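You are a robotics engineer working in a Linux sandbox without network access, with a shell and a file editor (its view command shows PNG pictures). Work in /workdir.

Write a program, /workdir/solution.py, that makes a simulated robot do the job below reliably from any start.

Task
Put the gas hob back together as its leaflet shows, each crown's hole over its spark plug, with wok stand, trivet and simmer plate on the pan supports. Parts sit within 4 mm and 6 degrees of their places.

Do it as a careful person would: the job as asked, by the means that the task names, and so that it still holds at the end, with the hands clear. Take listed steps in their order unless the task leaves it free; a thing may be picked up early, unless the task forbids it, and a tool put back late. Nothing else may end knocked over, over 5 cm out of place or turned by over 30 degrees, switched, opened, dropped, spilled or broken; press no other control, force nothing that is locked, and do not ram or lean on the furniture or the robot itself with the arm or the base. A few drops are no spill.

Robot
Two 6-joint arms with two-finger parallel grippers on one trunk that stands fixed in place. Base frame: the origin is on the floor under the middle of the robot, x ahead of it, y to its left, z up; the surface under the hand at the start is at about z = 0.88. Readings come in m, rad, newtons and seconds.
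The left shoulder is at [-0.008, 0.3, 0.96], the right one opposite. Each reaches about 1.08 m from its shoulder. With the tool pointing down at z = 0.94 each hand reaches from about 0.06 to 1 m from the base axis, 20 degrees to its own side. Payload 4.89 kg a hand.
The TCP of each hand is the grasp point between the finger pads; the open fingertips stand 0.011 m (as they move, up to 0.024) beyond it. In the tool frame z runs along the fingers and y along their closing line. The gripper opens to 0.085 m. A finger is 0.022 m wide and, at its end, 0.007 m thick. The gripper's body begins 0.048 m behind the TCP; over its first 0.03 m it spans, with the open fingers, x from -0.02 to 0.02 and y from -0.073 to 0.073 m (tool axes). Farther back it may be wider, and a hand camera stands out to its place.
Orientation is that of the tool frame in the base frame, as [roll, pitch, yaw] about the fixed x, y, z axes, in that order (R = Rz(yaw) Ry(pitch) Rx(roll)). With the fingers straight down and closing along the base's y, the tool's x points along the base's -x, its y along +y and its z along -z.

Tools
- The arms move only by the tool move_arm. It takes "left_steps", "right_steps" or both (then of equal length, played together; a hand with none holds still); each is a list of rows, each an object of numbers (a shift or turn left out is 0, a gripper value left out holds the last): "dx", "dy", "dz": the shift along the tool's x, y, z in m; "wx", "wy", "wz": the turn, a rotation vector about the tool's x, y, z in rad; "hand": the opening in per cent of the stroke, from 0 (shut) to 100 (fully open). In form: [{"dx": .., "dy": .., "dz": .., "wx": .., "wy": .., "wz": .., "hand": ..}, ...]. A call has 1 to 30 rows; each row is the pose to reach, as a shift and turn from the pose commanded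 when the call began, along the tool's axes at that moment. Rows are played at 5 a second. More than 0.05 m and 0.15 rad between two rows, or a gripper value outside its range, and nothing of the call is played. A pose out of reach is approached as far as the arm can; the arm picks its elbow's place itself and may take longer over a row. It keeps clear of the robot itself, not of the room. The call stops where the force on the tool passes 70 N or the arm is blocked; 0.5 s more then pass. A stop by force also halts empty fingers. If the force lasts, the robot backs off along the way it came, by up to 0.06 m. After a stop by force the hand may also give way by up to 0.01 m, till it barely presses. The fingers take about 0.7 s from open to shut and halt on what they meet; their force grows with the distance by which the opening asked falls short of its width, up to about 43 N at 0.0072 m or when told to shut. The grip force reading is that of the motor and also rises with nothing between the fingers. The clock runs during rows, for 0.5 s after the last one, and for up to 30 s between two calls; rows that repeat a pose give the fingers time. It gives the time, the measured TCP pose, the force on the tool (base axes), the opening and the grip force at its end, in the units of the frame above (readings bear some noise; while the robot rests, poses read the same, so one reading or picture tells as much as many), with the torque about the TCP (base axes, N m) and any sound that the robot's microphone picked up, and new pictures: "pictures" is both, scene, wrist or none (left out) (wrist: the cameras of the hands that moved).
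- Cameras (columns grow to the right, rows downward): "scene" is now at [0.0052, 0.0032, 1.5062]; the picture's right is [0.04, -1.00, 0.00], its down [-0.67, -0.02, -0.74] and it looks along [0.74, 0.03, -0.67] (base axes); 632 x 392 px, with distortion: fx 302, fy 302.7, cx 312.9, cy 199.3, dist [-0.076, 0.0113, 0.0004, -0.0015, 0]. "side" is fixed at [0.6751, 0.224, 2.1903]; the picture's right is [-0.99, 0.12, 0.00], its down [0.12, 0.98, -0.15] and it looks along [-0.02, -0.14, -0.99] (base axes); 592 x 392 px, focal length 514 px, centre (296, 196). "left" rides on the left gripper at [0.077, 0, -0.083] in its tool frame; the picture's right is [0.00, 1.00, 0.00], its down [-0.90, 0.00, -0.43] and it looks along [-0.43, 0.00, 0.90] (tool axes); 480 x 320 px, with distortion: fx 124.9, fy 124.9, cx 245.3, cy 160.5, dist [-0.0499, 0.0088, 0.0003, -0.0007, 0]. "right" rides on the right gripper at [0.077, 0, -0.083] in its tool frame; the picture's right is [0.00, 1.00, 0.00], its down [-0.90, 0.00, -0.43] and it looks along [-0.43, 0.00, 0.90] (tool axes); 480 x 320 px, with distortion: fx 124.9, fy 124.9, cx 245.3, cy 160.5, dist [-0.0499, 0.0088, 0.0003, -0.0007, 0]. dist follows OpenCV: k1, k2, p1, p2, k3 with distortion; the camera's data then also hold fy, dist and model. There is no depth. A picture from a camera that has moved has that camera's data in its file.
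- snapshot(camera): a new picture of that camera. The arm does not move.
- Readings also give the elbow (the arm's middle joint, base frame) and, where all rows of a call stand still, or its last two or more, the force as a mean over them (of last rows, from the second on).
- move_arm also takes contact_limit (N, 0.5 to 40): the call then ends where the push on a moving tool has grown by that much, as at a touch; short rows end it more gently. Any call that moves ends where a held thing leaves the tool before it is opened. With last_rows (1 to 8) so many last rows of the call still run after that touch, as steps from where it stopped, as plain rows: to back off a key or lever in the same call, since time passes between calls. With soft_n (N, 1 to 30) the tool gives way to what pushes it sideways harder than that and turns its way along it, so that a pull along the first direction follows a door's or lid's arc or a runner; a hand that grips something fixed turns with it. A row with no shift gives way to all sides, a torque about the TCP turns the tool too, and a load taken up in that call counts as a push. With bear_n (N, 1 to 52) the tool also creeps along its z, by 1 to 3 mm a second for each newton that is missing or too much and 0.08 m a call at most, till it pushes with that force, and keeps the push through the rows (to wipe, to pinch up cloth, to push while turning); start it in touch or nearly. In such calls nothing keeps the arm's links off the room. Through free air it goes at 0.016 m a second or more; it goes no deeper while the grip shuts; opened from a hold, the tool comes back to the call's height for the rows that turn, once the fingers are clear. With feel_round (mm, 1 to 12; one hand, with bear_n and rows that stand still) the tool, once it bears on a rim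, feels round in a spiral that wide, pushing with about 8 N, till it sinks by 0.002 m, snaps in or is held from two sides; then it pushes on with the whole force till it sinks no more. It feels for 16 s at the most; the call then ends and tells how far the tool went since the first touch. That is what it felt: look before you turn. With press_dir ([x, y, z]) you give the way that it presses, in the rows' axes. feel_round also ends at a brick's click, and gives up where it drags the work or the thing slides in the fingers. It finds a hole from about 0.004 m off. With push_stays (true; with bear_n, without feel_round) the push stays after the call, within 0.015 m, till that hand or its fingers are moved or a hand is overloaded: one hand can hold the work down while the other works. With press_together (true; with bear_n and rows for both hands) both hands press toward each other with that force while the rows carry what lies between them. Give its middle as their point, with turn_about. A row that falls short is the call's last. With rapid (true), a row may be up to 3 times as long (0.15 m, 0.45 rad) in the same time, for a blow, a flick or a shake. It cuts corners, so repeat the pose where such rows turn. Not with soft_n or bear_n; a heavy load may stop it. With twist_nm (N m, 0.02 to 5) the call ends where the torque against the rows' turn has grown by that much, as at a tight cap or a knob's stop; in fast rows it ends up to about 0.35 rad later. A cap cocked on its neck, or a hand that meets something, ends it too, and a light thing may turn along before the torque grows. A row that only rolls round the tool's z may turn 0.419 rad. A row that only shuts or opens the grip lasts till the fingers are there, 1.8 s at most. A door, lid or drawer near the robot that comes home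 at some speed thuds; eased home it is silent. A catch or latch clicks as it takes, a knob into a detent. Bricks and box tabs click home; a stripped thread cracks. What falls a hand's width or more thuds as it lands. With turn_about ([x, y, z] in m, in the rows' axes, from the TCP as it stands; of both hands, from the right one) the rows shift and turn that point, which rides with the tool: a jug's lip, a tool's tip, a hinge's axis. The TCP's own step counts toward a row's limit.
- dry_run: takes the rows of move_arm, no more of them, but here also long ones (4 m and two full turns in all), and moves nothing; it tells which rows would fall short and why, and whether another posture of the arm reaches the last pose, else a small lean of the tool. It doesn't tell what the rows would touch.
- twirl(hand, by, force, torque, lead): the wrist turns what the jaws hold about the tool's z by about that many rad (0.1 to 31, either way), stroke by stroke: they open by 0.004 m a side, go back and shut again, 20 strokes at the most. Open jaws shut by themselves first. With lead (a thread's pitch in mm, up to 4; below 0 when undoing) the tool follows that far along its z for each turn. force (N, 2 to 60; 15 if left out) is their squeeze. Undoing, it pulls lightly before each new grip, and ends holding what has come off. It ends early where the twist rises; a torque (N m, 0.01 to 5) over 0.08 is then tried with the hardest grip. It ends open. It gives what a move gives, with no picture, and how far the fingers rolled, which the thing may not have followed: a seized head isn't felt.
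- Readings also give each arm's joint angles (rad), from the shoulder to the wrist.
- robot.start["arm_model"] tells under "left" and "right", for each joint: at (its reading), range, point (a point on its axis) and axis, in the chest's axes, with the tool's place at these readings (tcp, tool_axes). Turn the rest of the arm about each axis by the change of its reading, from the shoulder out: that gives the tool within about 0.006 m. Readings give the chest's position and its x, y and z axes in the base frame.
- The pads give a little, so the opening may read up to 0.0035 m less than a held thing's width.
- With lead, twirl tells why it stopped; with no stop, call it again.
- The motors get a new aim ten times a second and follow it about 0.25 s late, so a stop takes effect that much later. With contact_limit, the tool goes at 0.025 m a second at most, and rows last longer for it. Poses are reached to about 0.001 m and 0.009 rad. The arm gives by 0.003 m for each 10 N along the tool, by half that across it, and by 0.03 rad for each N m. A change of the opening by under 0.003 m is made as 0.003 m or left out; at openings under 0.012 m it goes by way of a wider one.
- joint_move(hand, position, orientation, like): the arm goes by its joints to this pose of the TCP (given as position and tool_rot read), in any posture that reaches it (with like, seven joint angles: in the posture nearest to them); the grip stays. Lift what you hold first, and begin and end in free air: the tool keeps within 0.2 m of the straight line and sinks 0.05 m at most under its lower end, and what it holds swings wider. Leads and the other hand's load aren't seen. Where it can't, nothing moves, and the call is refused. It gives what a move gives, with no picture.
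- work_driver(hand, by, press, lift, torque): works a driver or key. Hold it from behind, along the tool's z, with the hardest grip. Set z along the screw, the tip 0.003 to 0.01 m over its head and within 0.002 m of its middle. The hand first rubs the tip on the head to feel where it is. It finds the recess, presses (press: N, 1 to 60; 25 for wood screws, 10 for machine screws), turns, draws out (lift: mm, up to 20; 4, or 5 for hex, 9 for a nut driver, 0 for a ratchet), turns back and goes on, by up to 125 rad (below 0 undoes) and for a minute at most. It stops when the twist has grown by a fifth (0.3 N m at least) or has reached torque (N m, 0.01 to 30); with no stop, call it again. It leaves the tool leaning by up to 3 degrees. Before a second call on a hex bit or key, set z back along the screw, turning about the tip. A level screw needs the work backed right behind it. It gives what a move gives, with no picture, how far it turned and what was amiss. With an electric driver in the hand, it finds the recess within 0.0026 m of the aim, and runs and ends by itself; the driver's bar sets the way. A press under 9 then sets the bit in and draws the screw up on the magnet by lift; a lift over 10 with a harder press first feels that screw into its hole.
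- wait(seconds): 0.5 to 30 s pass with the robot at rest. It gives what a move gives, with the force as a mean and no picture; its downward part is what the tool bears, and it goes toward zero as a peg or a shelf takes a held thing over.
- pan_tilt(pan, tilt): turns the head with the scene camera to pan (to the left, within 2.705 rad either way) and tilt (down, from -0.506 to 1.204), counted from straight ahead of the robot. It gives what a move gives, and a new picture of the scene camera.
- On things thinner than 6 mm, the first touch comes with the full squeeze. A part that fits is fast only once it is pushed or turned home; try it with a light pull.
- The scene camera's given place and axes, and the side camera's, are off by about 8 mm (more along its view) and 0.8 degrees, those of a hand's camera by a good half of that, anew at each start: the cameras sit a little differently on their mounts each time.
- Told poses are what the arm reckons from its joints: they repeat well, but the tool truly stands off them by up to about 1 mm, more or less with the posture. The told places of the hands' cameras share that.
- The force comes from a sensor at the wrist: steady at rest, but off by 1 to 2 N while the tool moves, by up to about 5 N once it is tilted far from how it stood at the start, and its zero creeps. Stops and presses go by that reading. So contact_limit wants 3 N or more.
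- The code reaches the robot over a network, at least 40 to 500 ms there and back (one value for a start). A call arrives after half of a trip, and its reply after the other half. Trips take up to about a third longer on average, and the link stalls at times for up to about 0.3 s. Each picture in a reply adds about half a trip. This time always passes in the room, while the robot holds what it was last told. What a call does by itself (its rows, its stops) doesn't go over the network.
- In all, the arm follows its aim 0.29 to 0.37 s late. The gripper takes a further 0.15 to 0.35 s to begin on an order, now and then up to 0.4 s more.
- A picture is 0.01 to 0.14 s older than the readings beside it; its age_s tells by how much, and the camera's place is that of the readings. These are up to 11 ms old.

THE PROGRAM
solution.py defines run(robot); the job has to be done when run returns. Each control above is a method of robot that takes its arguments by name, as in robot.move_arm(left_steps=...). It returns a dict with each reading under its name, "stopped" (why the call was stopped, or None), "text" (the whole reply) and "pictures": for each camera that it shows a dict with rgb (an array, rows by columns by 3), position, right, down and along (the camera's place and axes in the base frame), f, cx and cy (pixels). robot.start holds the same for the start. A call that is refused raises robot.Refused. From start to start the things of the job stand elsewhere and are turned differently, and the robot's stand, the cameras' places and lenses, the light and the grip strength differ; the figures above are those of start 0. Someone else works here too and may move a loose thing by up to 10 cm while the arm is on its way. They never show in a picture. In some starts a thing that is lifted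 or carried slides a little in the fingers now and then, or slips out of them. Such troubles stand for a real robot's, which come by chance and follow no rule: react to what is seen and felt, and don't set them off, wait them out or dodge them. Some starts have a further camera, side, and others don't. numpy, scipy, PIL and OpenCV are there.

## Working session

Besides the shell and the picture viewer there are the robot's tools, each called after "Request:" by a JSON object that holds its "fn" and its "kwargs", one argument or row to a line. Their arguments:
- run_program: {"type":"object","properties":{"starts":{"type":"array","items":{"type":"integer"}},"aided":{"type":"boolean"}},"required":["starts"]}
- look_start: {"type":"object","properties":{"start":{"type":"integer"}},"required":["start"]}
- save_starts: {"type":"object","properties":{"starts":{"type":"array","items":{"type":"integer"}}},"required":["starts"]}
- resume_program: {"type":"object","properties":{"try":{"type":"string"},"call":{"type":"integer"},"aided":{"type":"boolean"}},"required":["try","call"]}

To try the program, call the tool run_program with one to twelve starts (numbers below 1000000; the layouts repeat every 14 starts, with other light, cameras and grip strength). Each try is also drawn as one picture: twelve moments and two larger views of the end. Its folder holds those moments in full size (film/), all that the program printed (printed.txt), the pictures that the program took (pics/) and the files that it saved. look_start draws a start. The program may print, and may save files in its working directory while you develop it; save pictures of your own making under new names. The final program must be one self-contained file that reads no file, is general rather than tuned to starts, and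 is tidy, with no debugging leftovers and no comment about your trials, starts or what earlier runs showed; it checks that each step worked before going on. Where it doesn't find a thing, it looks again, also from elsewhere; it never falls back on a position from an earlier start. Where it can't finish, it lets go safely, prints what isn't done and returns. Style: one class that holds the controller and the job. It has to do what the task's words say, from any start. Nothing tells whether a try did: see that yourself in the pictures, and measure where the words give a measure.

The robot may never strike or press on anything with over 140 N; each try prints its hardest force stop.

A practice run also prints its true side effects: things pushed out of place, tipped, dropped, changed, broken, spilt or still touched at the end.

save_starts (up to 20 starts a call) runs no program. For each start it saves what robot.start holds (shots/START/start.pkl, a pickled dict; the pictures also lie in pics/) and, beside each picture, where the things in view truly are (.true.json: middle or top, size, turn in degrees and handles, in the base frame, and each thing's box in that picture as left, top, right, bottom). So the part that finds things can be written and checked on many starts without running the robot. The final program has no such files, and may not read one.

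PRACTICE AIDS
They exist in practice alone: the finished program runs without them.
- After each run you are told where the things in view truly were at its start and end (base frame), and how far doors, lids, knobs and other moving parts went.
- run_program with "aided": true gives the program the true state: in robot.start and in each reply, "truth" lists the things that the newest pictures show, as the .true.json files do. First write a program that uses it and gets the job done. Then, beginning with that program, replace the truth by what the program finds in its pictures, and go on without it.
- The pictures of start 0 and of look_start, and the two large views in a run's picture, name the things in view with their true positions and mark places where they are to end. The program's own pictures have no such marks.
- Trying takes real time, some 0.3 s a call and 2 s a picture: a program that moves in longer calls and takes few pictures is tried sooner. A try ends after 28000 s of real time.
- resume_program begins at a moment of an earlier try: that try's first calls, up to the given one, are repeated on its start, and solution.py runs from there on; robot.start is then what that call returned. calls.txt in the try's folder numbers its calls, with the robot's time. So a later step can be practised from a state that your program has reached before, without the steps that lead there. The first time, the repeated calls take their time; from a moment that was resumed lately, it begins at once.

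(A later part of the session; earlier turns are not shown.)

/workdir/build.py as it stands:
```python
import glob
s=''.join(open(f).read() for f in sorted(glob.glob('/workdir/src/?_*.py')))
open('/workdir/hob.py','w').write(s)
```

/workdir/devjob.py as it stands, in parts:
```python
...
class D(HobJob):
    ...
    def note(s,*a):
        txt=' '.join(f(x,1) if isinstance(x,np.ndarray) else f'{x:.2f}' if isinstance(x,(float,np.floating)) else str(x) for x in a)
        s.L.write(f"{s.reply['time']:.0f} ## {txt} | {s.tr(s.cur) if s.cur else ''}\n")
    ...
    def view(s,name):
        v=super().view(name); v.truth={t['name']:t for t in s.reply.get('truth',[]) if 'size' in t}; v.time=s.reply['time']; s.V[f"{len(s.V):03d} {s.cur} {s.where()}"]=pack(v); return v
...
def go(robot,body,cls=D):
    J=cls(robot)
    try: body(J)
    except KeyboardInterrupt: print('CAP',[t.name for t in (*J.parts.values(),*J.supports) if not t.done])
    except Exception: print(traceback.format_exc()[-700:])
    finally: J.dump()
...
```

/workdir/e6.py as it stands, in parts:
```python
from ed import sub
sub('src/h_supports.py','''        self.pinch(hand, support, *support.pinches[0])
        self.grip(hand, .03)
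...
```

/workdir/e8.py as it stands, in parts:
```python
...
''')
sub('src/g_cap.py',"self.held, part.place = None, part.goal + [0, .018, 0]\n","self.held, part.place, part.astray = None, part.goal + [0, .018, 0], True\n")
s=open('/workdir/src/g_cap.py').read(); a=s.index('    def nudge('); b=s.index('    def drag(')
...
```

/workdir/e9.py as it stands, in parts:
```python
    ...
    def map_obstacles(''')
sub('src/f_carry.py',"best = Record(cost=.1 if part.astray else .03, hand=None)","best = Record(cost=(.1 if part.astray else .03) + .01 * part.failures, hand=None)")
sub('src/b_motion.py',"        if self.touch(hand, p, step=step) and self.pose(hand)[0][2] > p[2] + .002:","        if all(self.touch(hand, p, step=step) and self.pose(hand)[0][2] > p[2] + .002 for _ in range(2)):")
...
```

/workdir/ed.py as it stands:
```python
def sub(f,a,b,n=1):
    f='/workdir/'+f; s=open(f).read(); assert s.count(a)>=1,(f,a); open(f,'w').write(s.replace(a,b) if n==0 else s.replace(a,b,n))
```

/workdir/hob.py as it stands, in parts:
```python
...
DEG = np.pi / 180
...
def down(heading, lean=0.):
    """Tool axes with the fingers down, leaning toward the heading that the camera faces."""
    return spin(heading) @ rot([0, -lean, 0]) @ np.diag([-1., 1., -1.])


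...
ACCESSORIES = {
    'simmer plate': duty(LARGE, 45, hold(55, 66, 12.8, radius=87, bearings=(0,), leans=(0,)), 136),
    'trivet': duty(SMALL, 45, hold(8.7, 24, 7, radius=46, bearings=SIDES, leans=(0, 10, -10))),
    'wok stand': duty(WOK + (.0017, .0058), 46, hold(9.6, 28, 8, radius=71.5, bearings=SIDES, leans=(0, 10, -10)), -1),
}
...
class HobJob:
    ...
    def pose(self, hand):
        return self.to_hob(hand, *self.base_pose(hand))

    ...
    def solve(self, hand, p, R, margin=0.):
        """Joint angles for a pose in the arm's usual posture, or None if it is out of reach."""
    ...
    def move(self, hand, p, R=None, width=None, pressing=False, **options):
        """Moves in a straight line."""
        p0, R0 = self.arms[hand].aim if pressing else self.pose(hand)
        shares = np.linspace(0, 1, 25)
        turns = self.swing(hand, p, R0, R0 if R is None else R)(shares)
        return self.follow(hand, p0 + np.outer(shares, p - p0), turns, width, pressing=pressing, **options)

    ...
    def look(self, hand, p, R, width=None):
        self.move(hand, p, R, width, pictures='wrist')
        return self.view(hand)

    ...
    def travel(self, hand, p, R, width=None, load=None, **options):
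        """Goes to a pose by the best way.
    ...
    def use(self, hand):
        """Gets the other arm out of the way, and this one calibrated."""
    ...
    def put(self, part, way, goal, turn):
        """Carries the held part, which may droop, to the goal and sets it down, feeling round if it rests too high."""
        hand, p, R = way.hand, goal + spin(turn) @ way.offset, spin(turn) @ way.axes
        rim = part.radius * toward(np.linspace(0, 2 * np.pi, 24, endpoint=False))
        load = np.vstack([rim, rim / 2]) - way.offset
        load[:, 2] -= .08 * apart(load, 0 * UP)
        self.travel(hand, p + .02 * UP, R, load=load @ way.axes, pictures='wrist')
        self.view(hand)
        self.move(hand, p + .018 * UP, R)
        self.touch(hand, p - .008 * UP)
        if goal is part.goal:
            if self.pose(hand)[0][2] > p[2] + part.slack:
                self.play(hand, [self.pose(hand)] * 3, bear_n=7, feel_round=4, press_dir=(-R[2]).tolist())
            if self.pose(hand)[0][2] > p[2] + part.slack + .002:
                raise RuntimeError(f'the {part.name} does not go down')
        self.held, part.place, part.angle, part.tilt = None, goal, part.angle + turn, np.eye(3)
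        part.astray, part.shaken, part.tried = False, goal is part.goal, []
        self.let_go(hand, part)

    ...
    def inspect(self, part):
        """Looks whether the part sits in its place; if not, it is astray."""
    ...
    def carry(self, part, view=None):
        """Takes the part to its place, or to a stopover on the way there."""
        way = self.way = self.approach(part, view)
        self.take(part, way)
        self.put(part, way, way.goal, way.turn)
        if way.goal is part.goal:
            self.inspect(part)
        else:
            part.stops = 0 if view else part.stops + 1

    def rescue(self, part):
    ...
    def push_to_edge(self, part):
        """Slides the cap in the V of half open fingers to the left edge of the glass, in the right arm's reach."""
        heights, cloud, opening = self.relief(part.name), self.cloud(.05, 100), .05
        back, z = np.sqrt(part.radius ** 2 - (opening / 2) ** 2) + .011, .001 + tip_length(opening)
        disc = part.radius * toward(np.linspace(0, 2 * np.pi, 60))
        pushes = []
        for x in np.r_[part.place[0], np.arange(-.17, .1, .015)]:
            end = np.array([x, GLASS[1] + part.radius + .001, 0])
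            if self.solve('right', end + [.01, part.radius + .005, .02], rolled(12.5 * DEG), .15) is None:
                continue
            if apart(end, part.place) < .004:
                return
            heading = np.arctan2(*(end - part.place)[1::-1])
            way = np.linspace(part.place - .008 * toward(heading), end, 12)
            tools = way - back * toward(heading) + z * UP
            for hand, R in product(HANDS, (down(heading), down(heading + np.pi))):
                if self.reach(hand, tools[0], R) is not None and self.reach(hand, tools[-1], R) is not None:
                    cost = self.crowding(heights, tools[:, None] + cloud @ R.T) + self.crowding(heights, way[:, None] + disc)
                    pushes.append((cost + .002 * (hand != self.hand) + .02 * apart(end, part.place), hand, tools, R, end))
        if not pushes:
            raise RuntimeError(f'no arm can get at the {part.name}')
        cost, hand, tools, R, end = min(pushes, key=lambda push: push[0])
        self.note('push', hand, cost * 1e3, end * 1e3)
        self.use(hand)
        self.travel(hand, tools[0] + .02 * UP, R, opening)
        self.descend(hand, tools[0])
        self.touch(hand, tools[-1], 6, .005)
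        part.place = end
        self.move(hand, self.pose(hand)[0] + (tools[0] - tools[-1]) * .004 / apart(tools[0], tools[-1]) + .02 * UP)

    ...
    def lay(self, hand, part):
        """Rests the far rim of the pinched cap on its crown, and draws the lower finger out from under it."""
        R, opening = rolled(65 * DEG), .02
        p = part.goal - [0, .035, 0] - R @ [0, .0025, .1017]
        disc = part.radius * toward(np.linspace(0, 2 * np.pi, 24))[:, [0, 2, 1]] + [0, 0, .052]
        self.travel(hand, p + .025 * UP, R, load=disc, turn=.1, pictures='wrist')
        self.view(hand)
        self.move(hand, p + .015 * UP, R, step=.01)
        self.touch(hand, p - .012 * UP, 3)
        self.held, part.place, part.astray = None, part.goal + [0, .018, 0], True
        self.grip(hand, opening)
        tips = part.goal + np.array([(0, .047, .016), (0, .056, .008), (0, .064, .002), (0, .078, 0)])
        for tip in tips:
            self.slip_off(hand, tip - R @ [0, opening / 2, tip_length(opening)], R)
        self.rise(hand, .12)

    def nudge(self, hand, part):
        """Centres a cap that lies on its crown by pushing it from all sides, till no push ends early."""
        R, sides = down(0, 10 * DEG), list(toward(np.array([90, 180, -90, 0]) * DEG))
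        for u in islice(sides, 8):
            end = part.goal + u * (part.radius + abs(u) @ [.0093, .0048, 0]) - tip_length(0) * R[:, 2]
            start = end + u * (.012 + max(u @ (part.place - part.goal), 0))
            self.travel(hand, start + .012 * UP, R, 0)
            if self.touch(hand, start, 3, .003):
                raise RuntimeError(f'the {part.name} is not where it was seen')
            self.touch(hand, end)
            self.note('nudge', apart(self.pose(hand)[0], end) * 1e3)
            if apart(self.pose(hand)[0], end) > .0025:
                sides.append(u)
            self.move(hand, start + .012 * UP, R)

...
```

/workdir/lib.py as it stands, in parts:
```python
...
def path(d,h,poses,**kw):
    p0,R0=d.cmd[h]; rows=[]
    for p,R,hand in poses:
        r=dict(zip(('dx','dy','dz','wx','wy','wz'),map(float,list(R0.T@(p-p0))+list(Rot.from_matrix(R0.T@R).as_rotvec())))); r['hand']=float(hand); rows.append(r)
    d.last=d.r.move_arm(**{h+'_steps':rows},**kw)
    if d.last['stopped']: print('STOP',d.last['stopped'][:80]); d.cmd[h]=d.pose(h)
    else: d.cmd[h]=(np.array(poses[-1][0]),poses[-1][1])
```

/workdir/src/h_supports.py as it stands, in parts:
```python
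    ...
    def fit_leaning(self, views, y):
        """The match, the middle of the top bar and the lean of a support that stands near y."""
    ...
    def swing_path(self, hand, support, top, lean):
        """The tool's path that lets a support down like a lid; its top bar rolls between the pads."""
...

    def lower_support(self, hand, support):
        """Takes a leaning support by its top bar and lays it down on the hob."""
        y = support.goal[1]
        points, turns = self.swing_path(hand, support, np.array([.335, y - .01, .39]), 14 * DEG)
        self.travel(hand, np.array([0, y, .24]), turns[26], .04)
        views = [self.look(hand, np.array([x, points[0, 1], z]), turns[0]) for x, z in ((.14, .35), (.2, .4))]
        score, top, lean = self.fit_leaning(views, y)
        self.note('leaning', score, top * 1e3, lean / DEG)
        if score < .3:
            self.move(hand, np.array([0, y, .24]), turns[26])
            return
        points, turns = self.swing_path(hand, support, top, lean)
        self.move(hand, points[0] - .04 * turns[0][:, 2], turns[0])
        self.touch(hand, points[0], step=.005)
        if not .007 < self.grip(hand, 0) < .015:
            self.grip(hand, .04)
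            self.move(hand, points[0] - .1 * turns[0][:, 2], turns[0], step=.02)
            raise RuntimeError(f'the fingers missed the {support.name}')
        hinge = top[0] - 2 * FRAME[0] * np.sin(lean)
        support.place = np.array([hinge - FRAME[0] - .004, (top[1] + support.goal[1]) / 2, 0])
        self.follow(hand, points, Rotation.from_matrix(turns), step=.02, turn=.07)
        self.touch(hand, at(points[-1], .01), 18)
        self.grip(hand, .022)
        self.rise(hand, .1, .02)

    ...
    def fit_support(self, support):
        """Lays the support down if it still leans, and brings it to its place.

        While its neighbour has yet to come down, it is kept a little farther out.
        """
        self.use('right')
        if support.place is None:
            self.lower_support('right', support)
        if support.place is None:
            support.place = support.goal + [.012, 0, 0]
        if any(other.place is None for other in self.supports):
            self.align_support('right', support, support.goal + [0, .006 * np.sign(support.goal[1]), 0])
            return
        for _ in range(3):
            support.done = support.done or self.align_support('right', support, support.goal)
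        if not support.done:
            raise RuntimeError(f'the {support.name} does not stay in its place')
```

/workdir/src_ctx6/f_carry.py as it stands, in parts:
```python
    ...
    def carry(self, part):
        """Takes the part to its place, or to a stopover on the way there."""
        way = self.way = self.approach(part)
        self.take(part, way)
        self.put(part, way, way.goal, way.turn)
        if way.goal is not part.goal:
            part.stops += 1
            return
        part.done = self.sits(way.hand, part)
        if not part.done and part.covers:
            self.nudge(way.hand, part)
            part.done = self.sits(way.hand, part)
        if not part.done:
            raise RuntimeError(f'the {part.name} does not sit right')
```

View /workdir/runs/046_start138/film.png

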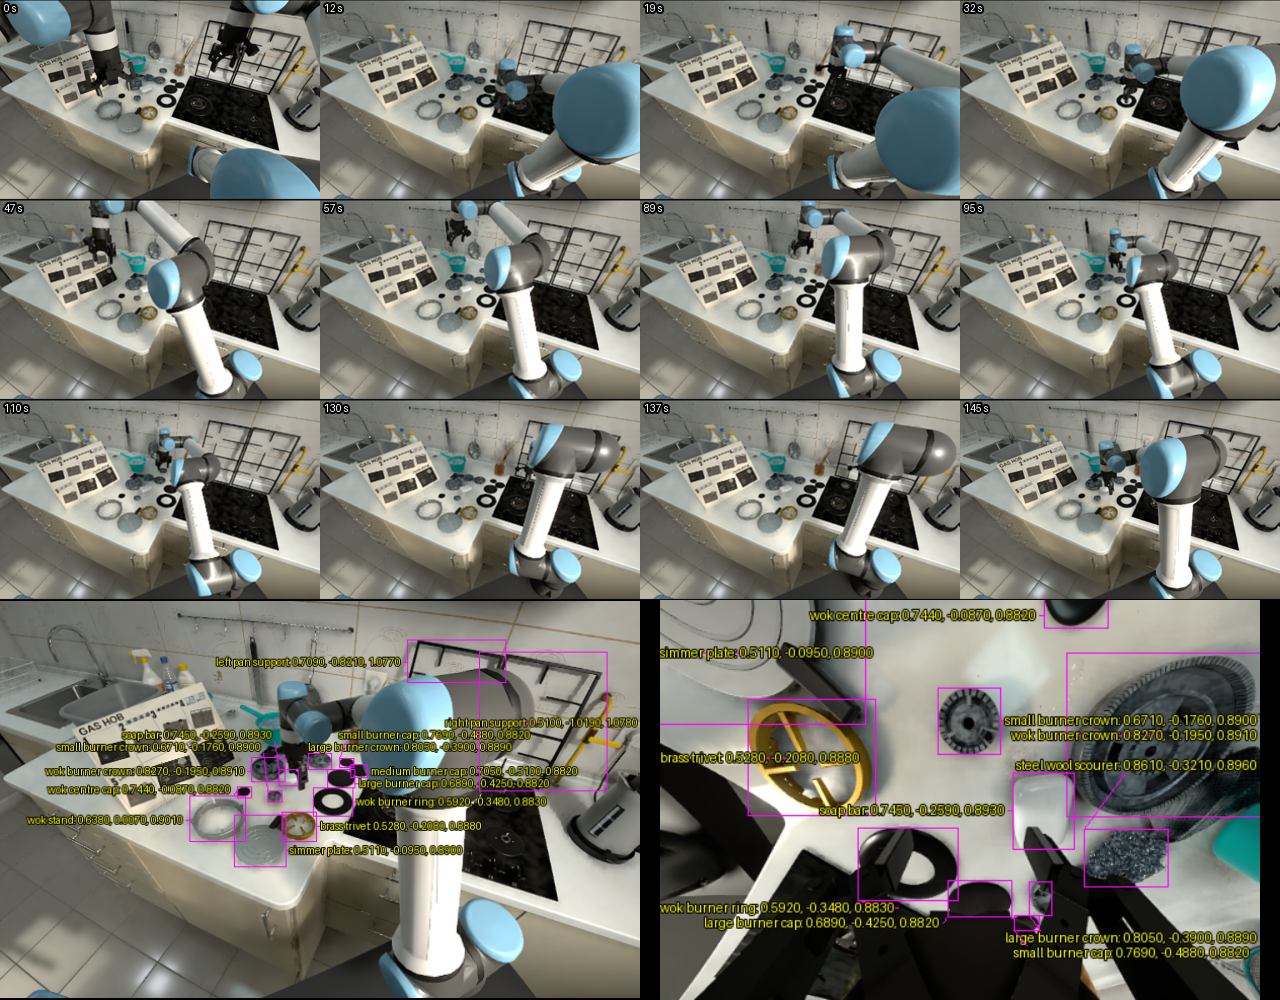

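```bash
cd /workdir && rm -rf src_ctx9 && cp -r src src_ctx9 && cat ed.py && python - <<'E'
from ed import sub
sub('g_cap','[.0093, .0048, 0]','[.0112, .0054, 0]')
sub('f_carry','''        """Carries the held part, which may droop, to the goal and sets it down, feeling round if it rests too high."""
''','''        """Carries the held part, which may droop, to the goal and sets it down.

        A burner part that rests too high is felt into its seat. That would drag a support along,
        so an accessory that rests too high is left for a closer look.
        """
''')
sub('f_carry','''load=load @ way.axes, pictures='wrist')
        self.view(hand)
''','''load=load @ way.axes)
''')
sub('f_carry','''        if goal is part.goal:
            if self.pose(hand)[0][2] > p[2] + part.slack:
                self.play(hand, [self.pose(hand)] * 3, bear_n=7, feel_round=4, press_dir=(-R[2]).tolist())
            if self.pose(hand)[0][2] > p[2] + part.slack + .002:
                raise RuntimeError(f'the {part.name} does not go down')
        self.held, part.place, part.angle, part.tilt = None, goal, part.angle + turn, np.eye(3)
        part.astray, part.shaken, part.tried = False, goal is part.goal, []
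''','''        high = goal is part.goal and self.pose(hand)[0][2] > p[2] + part.slack
        if high and part.name not in ACCESSORIES:
            self.play(hand, [self.pose(hand)] * 3, bear_n=7, feel_round=4, press_dir=(-R[2]).tolist())
            high = self.pose(hand)[0][2] > p[2] + part.slack + .002
            if high:
                raise RuntimeError(f'the {part.name} does not go down')
        self.held, part.place, part.angle, part.tilt = None, goal, part.angle + turn, np.eye(3)
        part.astray, part.shaken, part.tried = high, goal is part.goal and not high, []
''')
sub('f_carry','''        if way.goal is part.goal:
            self.inspect(part)
        else:
            part.stops = 0 if view else part.stops + 1
''','''        if way.goal is not part.goal:
            part.stops = 0 if view else part.stops + 1
        elif not part.astray:
            self.inspect(part)
''')
sub('g_cap','''load=disc, turn=.1, pictures='wrist')
        self.view(hand)
''','''load=disc, turn=.1)
''')
sub('g_cap','''        cost, hand, tools, R, end = min(pushes, key=lambda push: push[0])
        self.note('push', hand, cost * 1e3, end * 1e3)
''','''        hand, tools, R, end = min(pushes, key=lambda push: push[0])[1:]
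''')
E
python build.py
cat > solution.py <<'E'
import sys,os; sys.path.insert(0,'/workdir')
from devjob import *
class T(D):
    slow=0
    def play(s,hand,poses,width=None,pressing=False,**o):
        t,u=time.time(),s.reply['time']; r=super().play(hand,poses,width,pressing,**o)
        k=(time.time()-t)/(s.reply['time']-u); s.L.write(f"{s.reply['time']:.0f} RATE {k:.1f}\n")
        s.slow+=k>8
        if s.slow>1 or s.reply['time']>330: raise KeyboardInterrupt
        return r
def run(robot): go(robot,lambda J:J.run(),T)
E
```

```text
def sub(f,a,b,n=1):
    f='/workdir/'+f; s=open(f).read(); assert s.count(a)>=1,(f,a); open(f,'w').write(s.replace(a,b) if n==0 else s.replace(a,b,n))Traceback (most recent call last):
  File "<stdin>", line 2, in <module>
  File "/workdir/ed.py", line 2, in sub
    f='/workdir/'+f; s=open(f).read(); assert s.count(a)>=1,(f,a); open(f,'w').write(s.replace(a,b) if n==0 else s.replace(a,b,n))
                       ~~~~^^^
FileNotFoundError: [Errno 2] No such file or directory: '/workdir/g_cap'
```

Request:
{"fn": "run_program", "kwargs": {
  "starts": [152],
  "aided": true
}}

```text
start 152: the program ran to its end; ended at 332 s after 111 calls; force stops 0; side effects: none; picture: runs/047_start152/film.png
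truly, at the start (base frame, m): medium burner crown middle [0.921, -0.469, 0.889], turned -113.0 degrees; medium burner cap middle [0.705, -0.51, 0.882], turned -135.0 degrees; wok burner crown middle [0.827, -0.195, 0.891], turned -135.0 degrees; wok centre cap middle [0.744, -0.087, 0.882], turned 145.0 degrees; wok burner ring middle [0.592, -0.348, 0.883], turned -135.0 degrees; large burner crown middle [0.805, -0.39, 0.889], turned 162.0 degrees; large burner cap middle [0.689, -0.425, 0.882], turned -135.0 degrees; small burner crown middle [0.671, -0.176, 0.89], turned -30.0 degrees; small burner cap middle [0.769, -0.488, 0.882], turned -135.0 degrees; left pan support middle [0.709, -0.821, 1.077], turned -134.0 degrees; right pan support middle [0.51, -1.019, 1.078], turned -135.0 degrees; wok stand middle [0.638, 0.007, 0.901], turned -132.0 degrees; brass trivet middle [0.528, -0.208, 0.888], turned -129.0 degrees; simmer plate middle [0.511, -0.095, 0.89], turned 87.0 degrees; hood fan switch middle [0.38, -0.558, 1.609], slid to 0.0 (shut 0.0, open 0.028); grease filter middle [0.556, -0.617, 1.547], turned -135.0 degrees
truly, at the end (base frame, m): medium burner crown middle [0.613, -0.669, 0.9], turned -73.0 degrees; medium burner cap middle [0.705, -0.51, 0.882], turned -135.0 degrees; wok burner crown middle [0.48, -0.518, 0.904], turned -132.0 degrees; wok centre cap middle [0.744, -0.087, 0.882], turned 145.0 degrees; wok burner ring middle [0.592, -0.348, 0.883], turned -135.0 degrees; large burner crown middle [0.391, -0.887, 0.9], turned -64.0 degrees; large burner cap middle [0.689, -0.425, 0.882], turned -135.0 degrees; small burner crown middle [0.249, -0.747, 0.897], turned -61.0 degrees; small burner cap middle [0.769, -0.488, 0.882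], turned -135.0 degrees; left pan support middle [0.709, -0.821, 1.077], turned -134.0 degrees; right pan support middle [0.51, -1.019, 1.078], turned -135.0 degrees; wok stand middle [0.638, 0.007, 0.901], turned -132.0 degrees; brass trivet middle [0.528, -0.208, 0.888], turned -129.0 degrees; simmer plate middle [0.511, -0.095, 0.89], turned 87.0 degrees; steel wool scourer middle [0.861, -0.321, 0.896]; soap bar middle [0.742, -0.26, 0.893], turned -75.0 degrees
truly, parts that move: hood fan switch slides from 0 (shut) to 28 (open) mm: 0 at the start, 0 to 0 on the way, 0 at the end; medium burner knob turns from 0 (shut) to 270 (open) degrees: 0 at the start, 0 to 0 on the way, 0 at the end; wok burner knob turns from 0 (shut) to 270 (open) degrees: 0 at the start, 0 to 0 on the way, 0 at the end; top pan unit pan drawer slides from 0 (shut) to 475 (open) mm: 0 at the start, 0 to 0 on the way, 0 at the end; large burner knob turns from 0 (shut) to 270 (open) degrees: 0 at the start, 0 to 0 on the way, 0 at the end; small burner knob turns from 0 (shut) to 270 (open) degrees: 0 at the start, 0 to 0 on the way, 0 at the end
CAP ['wok ring', 'large cap', 'medium cap', 'small cap', 'wok cap', 'trivet', 'simmer plate', 'wok stand', 'left pan support', 'right pan support']
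```

```bash
cd /workdir && grep RATE runs/047_start152/log.txt | awk '{printf "%s:%s ", $1,$3}'; echo; python rep2.py 47 152 80 146 all | grep -v RATE | cut -c1-150; python - <<'E'
from ed import sub
sub('src/g_cap.py','[.0093, .0048, 0]','[.0112, .0054, 0]')
sub('src/f_carry.py','''        """Carries the held part, which may droop, to the goal and sets it down, feeling round if it rests too high."""
''','''        """Carries the held part, which may droop, to the goal and sets it down.

        A burner part that rests too high is felt into its seat. That would drag a support along,
        so an accessory that rests too high is left for a closer look.
        """
''')
sub('src/f_carry.py','''load=load @ way.axes, pictures='wrist')
        self.view(hand)
''','''load=load @ way.axes)
''')
sub('src/f_carry.py','''        if goal is part.goal:
            if self.pose(hand)[0][2] > p[2] + part.slack:
                self.play(hand, [self.pose(hand)] * 3, bear_n=7, feel_round=4, press_dir=(-R[2]).tolist())
            if self.pose(hand)[0][2] > p[2] + part.slack + .002:
                raise RuntimeError(f'the {part.name} does not go down')
        self.held, part.place, part.angle, part.tilt = None, goal, part.angle + turn, np.eye(3)
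        part.astray, part.shaken, part.tried = False, goal is part.goal, []
''','''        high = goal is part.goal and self.pose(hand)[0][2] > p[2] + part.slack
        if high and part.name not in ACCESSORIES:
            self.play(hand, [self.pose(hand)] * 3, bear_n=7, feel_round=4, press_dir=(-R[2]).tolist())
            high = self.pose(hand)[0][2] > p[2] + part.slack + .002
            if high:
                raise RuntimeError(f'the {part.name} does not go down')
        self.held, part.place, part.angle, part.tilt = None, goal, part.angle + turn, np.eye(3)
        part.astray, part.shaken, part.tried = high, goal is part.goal and not high, []
''')
sub('src/f_carry.py','''        if way.goal is part.goal:
            self.inspect(part)
        else:
            part.stops = 0 if view else part.stops + 1
''','''        if way.goal is not part.goal:
            part.stops = 0 if view else part.stops + 1
        elif not part.astray:
            self.inspect(part)
''')
sub('src/g_cap.py','''load=disc, turn=.1, pictures='wrist')
        self.view(hand)
''','''load=disc, turn=.1)
''')
sub('src/g_cap.py','''        cost, hand, tools, R, end = min(pushes, key=lambda push: push[0])
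        self.note('push', hand, cost * 1e3, end * 1e3)
''','''        hand, tools, R, end = min(pushes, key=lambda push: push[0])[1:]
''')
E
python build.py
```

```text
6:0.7 8:0.7 10:0.7 12:0.7 15:0.8 16:0.8 20:0.9 23:0.8 26:0.8 28:0.9 31:0.9 33:0.9 36:0.8 38:0.7 41:0.8 44:0.8 49:0.8 53:0.8 59:0.7 64:0.9 70:0.8 75:0.8 92:0.7 96:0.8 98:1.0 103:0.7 108:0.8 113:0.9 114:0.8 116:0.8 118:1.0 120:1.1 126:1.2 130:1.2 132:1.2 134:1.0 138:1.2 140:1.0 143:0.7 146:0.8 155:0.7 156:1.1 159:0.7 165:0.8 166:0.7 168:0.7 170:1.0 172:1.1 179:1.2 185:1.3 186:1.2 189:1.2 191:1.1 193:0.8 196:0.9 205:0.8 210:0.9 211:1.0 212:1.0 215:2.1 217:2.1 223:1.4 229:1.5 230:1.3 233:1.3 235:1.0 237:0.7 240:0.9 246:0.7 247:1.3 251:0.7 255:0.8 259:0.8 260:1.3 261:0.9 263:1.2 264:1.2 265:0.9 267:1.2 268:1.6 269:1.2 270:1.5 272:1.7 273:1.1 274:1.5 276:1.6 277:1.3 278:1.4 279:1.5 280:1.3 282:1.4 283:1.6 284:1.2 287:1.4 291:2.0 293:2.1 294:2.0 298:1.5 300:1.4 302:1.4 305:1.4 307:1.4 310:1.4 311:1.2 313:1.0 315:1.1 318:1.2 320:1.2 321:1.0 324:0.8 332:0.7 
92 r measure/look_at/travel (61.7 475.8 226.6) dz0.4 w85.3 F(1 -1 0) (202.7 509.9 9.0) y-68 t0 
96 r measure/look_at/travel (138.0 547.6 135.1) dz-0.1 w85.3 F(0 -1 -1) (202.7 509.9 9.0) y-68 t0 
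98 r measure/look_at/travel (137.2 548.9 52.6) dz0.6 w85.3 F(1 -0 0) (202.7 509.9 9.0) y-68 t0 
103 r approach/travel/rise (137.2 548.7 67.0) dz0.2 w85.3 F(-1 -0 -1) (202.7 509.9 9.0) y-68 t0 
108 r approach/travel (177.6 528.3 67.2) dz0.1 w74.5 F(0 -0 0) (202.7 509.9 9.0) y-68 t0 
113 r approach/travel (202.6 508.5 52.7) dz-0.9 w74.5 F(0 -1 0) (202.7 509.9 9.0) y-68 t0 
113 take right cost 0.07 lean 0.00 seen (203.1 508.8 0.0) 291.93 to (125.8 150.5 11.0) 40.07 | (202.7 509.9 9.0) y-68 t0
114 r take (203.5 509.0 39.1) dz0.5 w74.5 F(0 -1 -0) (202.7 509.9 9.0) y-68 t0 
116 r descend/<genexpr>/touch (202.4 508.6 25.6) dz-0.0 w74.5 F(0 -0 -0) (202.7 509.9 9.0) y-68 t0 
118 r take/grip (202.4 508.7 25.9) dz0.3 w64.4 F(0 -0 2) (202.7 509.9 9.0) y-68 t0 
120 r take (202.7 508.8 37.7) dz-0.2 w64.4 F(-0 -1 -1) (202.7 509.9 21.0) y-68 t1 
126 r put/travel (34.7 328.6 45.4) dz1.9 w64.4 F(0 -1 -0) (35.2 329.6 28.0) y-28 t1 
130 r put/travel (124.8 150.5 59.1) dz2.2 w64.4 F(0 -0 -0) (125.0 152.1 42.0) y-28 t1 
132 r put (126.0 151.0 54.8) dz-0.1 w64.4 F(1 -0 -1) (126.4 152.1 38.0) y-28 t1 
134 r put/touch (125.9 150.5 42.3) dz13.4 w64.4 F(0 -1 -1) (126.4 152.1 25.0) y-28 t3 TOUCH
138 r put (125.8 149.8 37.0) dz-5.3 w64.4 F(-0 -1 1) (126.4 150.7 20.0) y-28 t0 FEEL time: 138.3stopped in row 3: it sank and bears again, or is held 
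140 r put/let_go/grip (125.8 149.8 37.0) dz0.0 w74.5 F(0 -0 -1) (126.4 150.7 20.0) y-28 t0 
143 r put/let_go/slip_off (126.1 150.1 61.5) dz-0.5 w74.5 F(0 -0 -1) (126.4 150.7 20.0) y-28 t0 
146 r inspect/look_at/travel (125.9 73.0 62.8) dz-0.2 w85.3 F(0 -1 -0) (126.4 150.7 20.0) y-28 t0 
146 check medium crown 0.48 (0.5 -1.0) 359.50 | (126.4 150.7 20.0) y-28 t0
146 CARRY small crown (-180.5 540.1 0.0) | (-181.2 540.3 10.0) y15 t0
```

```bash
cd /workdir && python - <<'E'
from ed import sub
sub('src/h_supports.py','''    def lower_support(self, hand, support):
        """Takes a leaning support by its top bar and lays it down on the hob."""
        y = support.goal[1]
        points, turns = self.swing_path(hand, support, np.array([.335, y - .01, .39]), 14 * DEG)
        self.travel(hand, np.array([0, y, .24]), turns[26], .04)
        views = [self.look(hand, np.array([x, points[0, 1], z]), turns[0]) for x, z in ((.14, .35), (.2, .4))]
        score, top, lean = self.fit_leaning(views, y)
        self.note('leaning', score, top * 1e3, lean / DEG)
        if score < .3:
            self.move(hand, np.array([0, y, .24]), turns[26])
            return
        points, turns = self.swing_path(hand, support, top, lean)
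''','''    def find_leaning(self, hand, support):
        """Looks for the support at the wall behind the hob; gives its top bar and its lean, or None."""
        y = support.goal[1]
        points, turns = self.swing_path(hand, support, np.array([.335, y - .01, .39]), 14 * DEG)
        self.travel(hand, np.array([0, y, .24]), turns[26], .04)
        for shift in (0, .05, -.05):
            stations = np.array([(.14, 0, .35), (.2, 0, .4)]) + [0, points[0, 1] + shift, 0]
            if shift == 0 or all(self.solve(hand, p, turns[0], .1) is not None for p in stations):
                score, top, lean = self.fit_leaning([self.look(hand, p, turns[0]) for p in stations], y)
                self.note('leaning', score, top * 1e3, lean / DEG)
                if score > .38:
                    return top, lean
        self.move(hand, np.array([0, y, .24]), turns[26])
        return None

    def lower_support(self, hand, support, top, lean):
        """Takes a leaning support by its top bar and lays it down on the hob."""
        points, turns = self.swing_path(hand, support, top, lean)
''')
sub('src/h_supports.py','''        """Lays the support down if it still leans, and brings it to its place.

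        While its neighbour has yet to come down, it is kept a little farther out.
        """
        self.use('right')
        if support.place is None:
            self.lower_support('right', support)
        if support.place is None:
''','''        """Lays the support down if it leans at the wall, else feels for it on the hob, and brings it to its place.

        While its neighbour has yet to come down, it is kept a little farther out.
        """
        self.use('right')
        leaning = (support.place is None or support.failures) and self.find_leaning('right', support)
        if leaning:
            self.lower_support('right', support, *leaning)
        elif support.place is None:
''')
E
python build.py; grep -h "## leaning" runs/04[346]_start*/log.txt | awk '{print $4}' | sort -n | sed -n '1,6p;$p' | tr '\n' ' '
cat > solution.py <<'E'
import sys,os; sys.path.insert(0,'/workdir')
from devjob import *
class T(D):
    slow=0
    def play(s,hand,poses,width=None,pressing=False,**o):
        t,u=time.time(),s.reply['time']; r=super().play(hand,poses,width,pressing,**o)
        k=(time.time()-t)/(s.reply['time']-u)
        if k>6: s.L.write(f"{s.reply['time']:.0f} ## RATE {k:.1f}\n")
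        s.slow=s.slow+1 if k>10 else 0
        if s.slow>3: raise KeyboardInterrupt
        return r
    def work(s):
        super().work()
        if s.n in(0,5,9):
            for x in s.supports: s.find_leaning('right',x)
def run(robot): go(robot,lambda J:J.run(),T)
E
```

```text
0.57 0.58 0.59 0.59 0.59 0.60 0.82 
```

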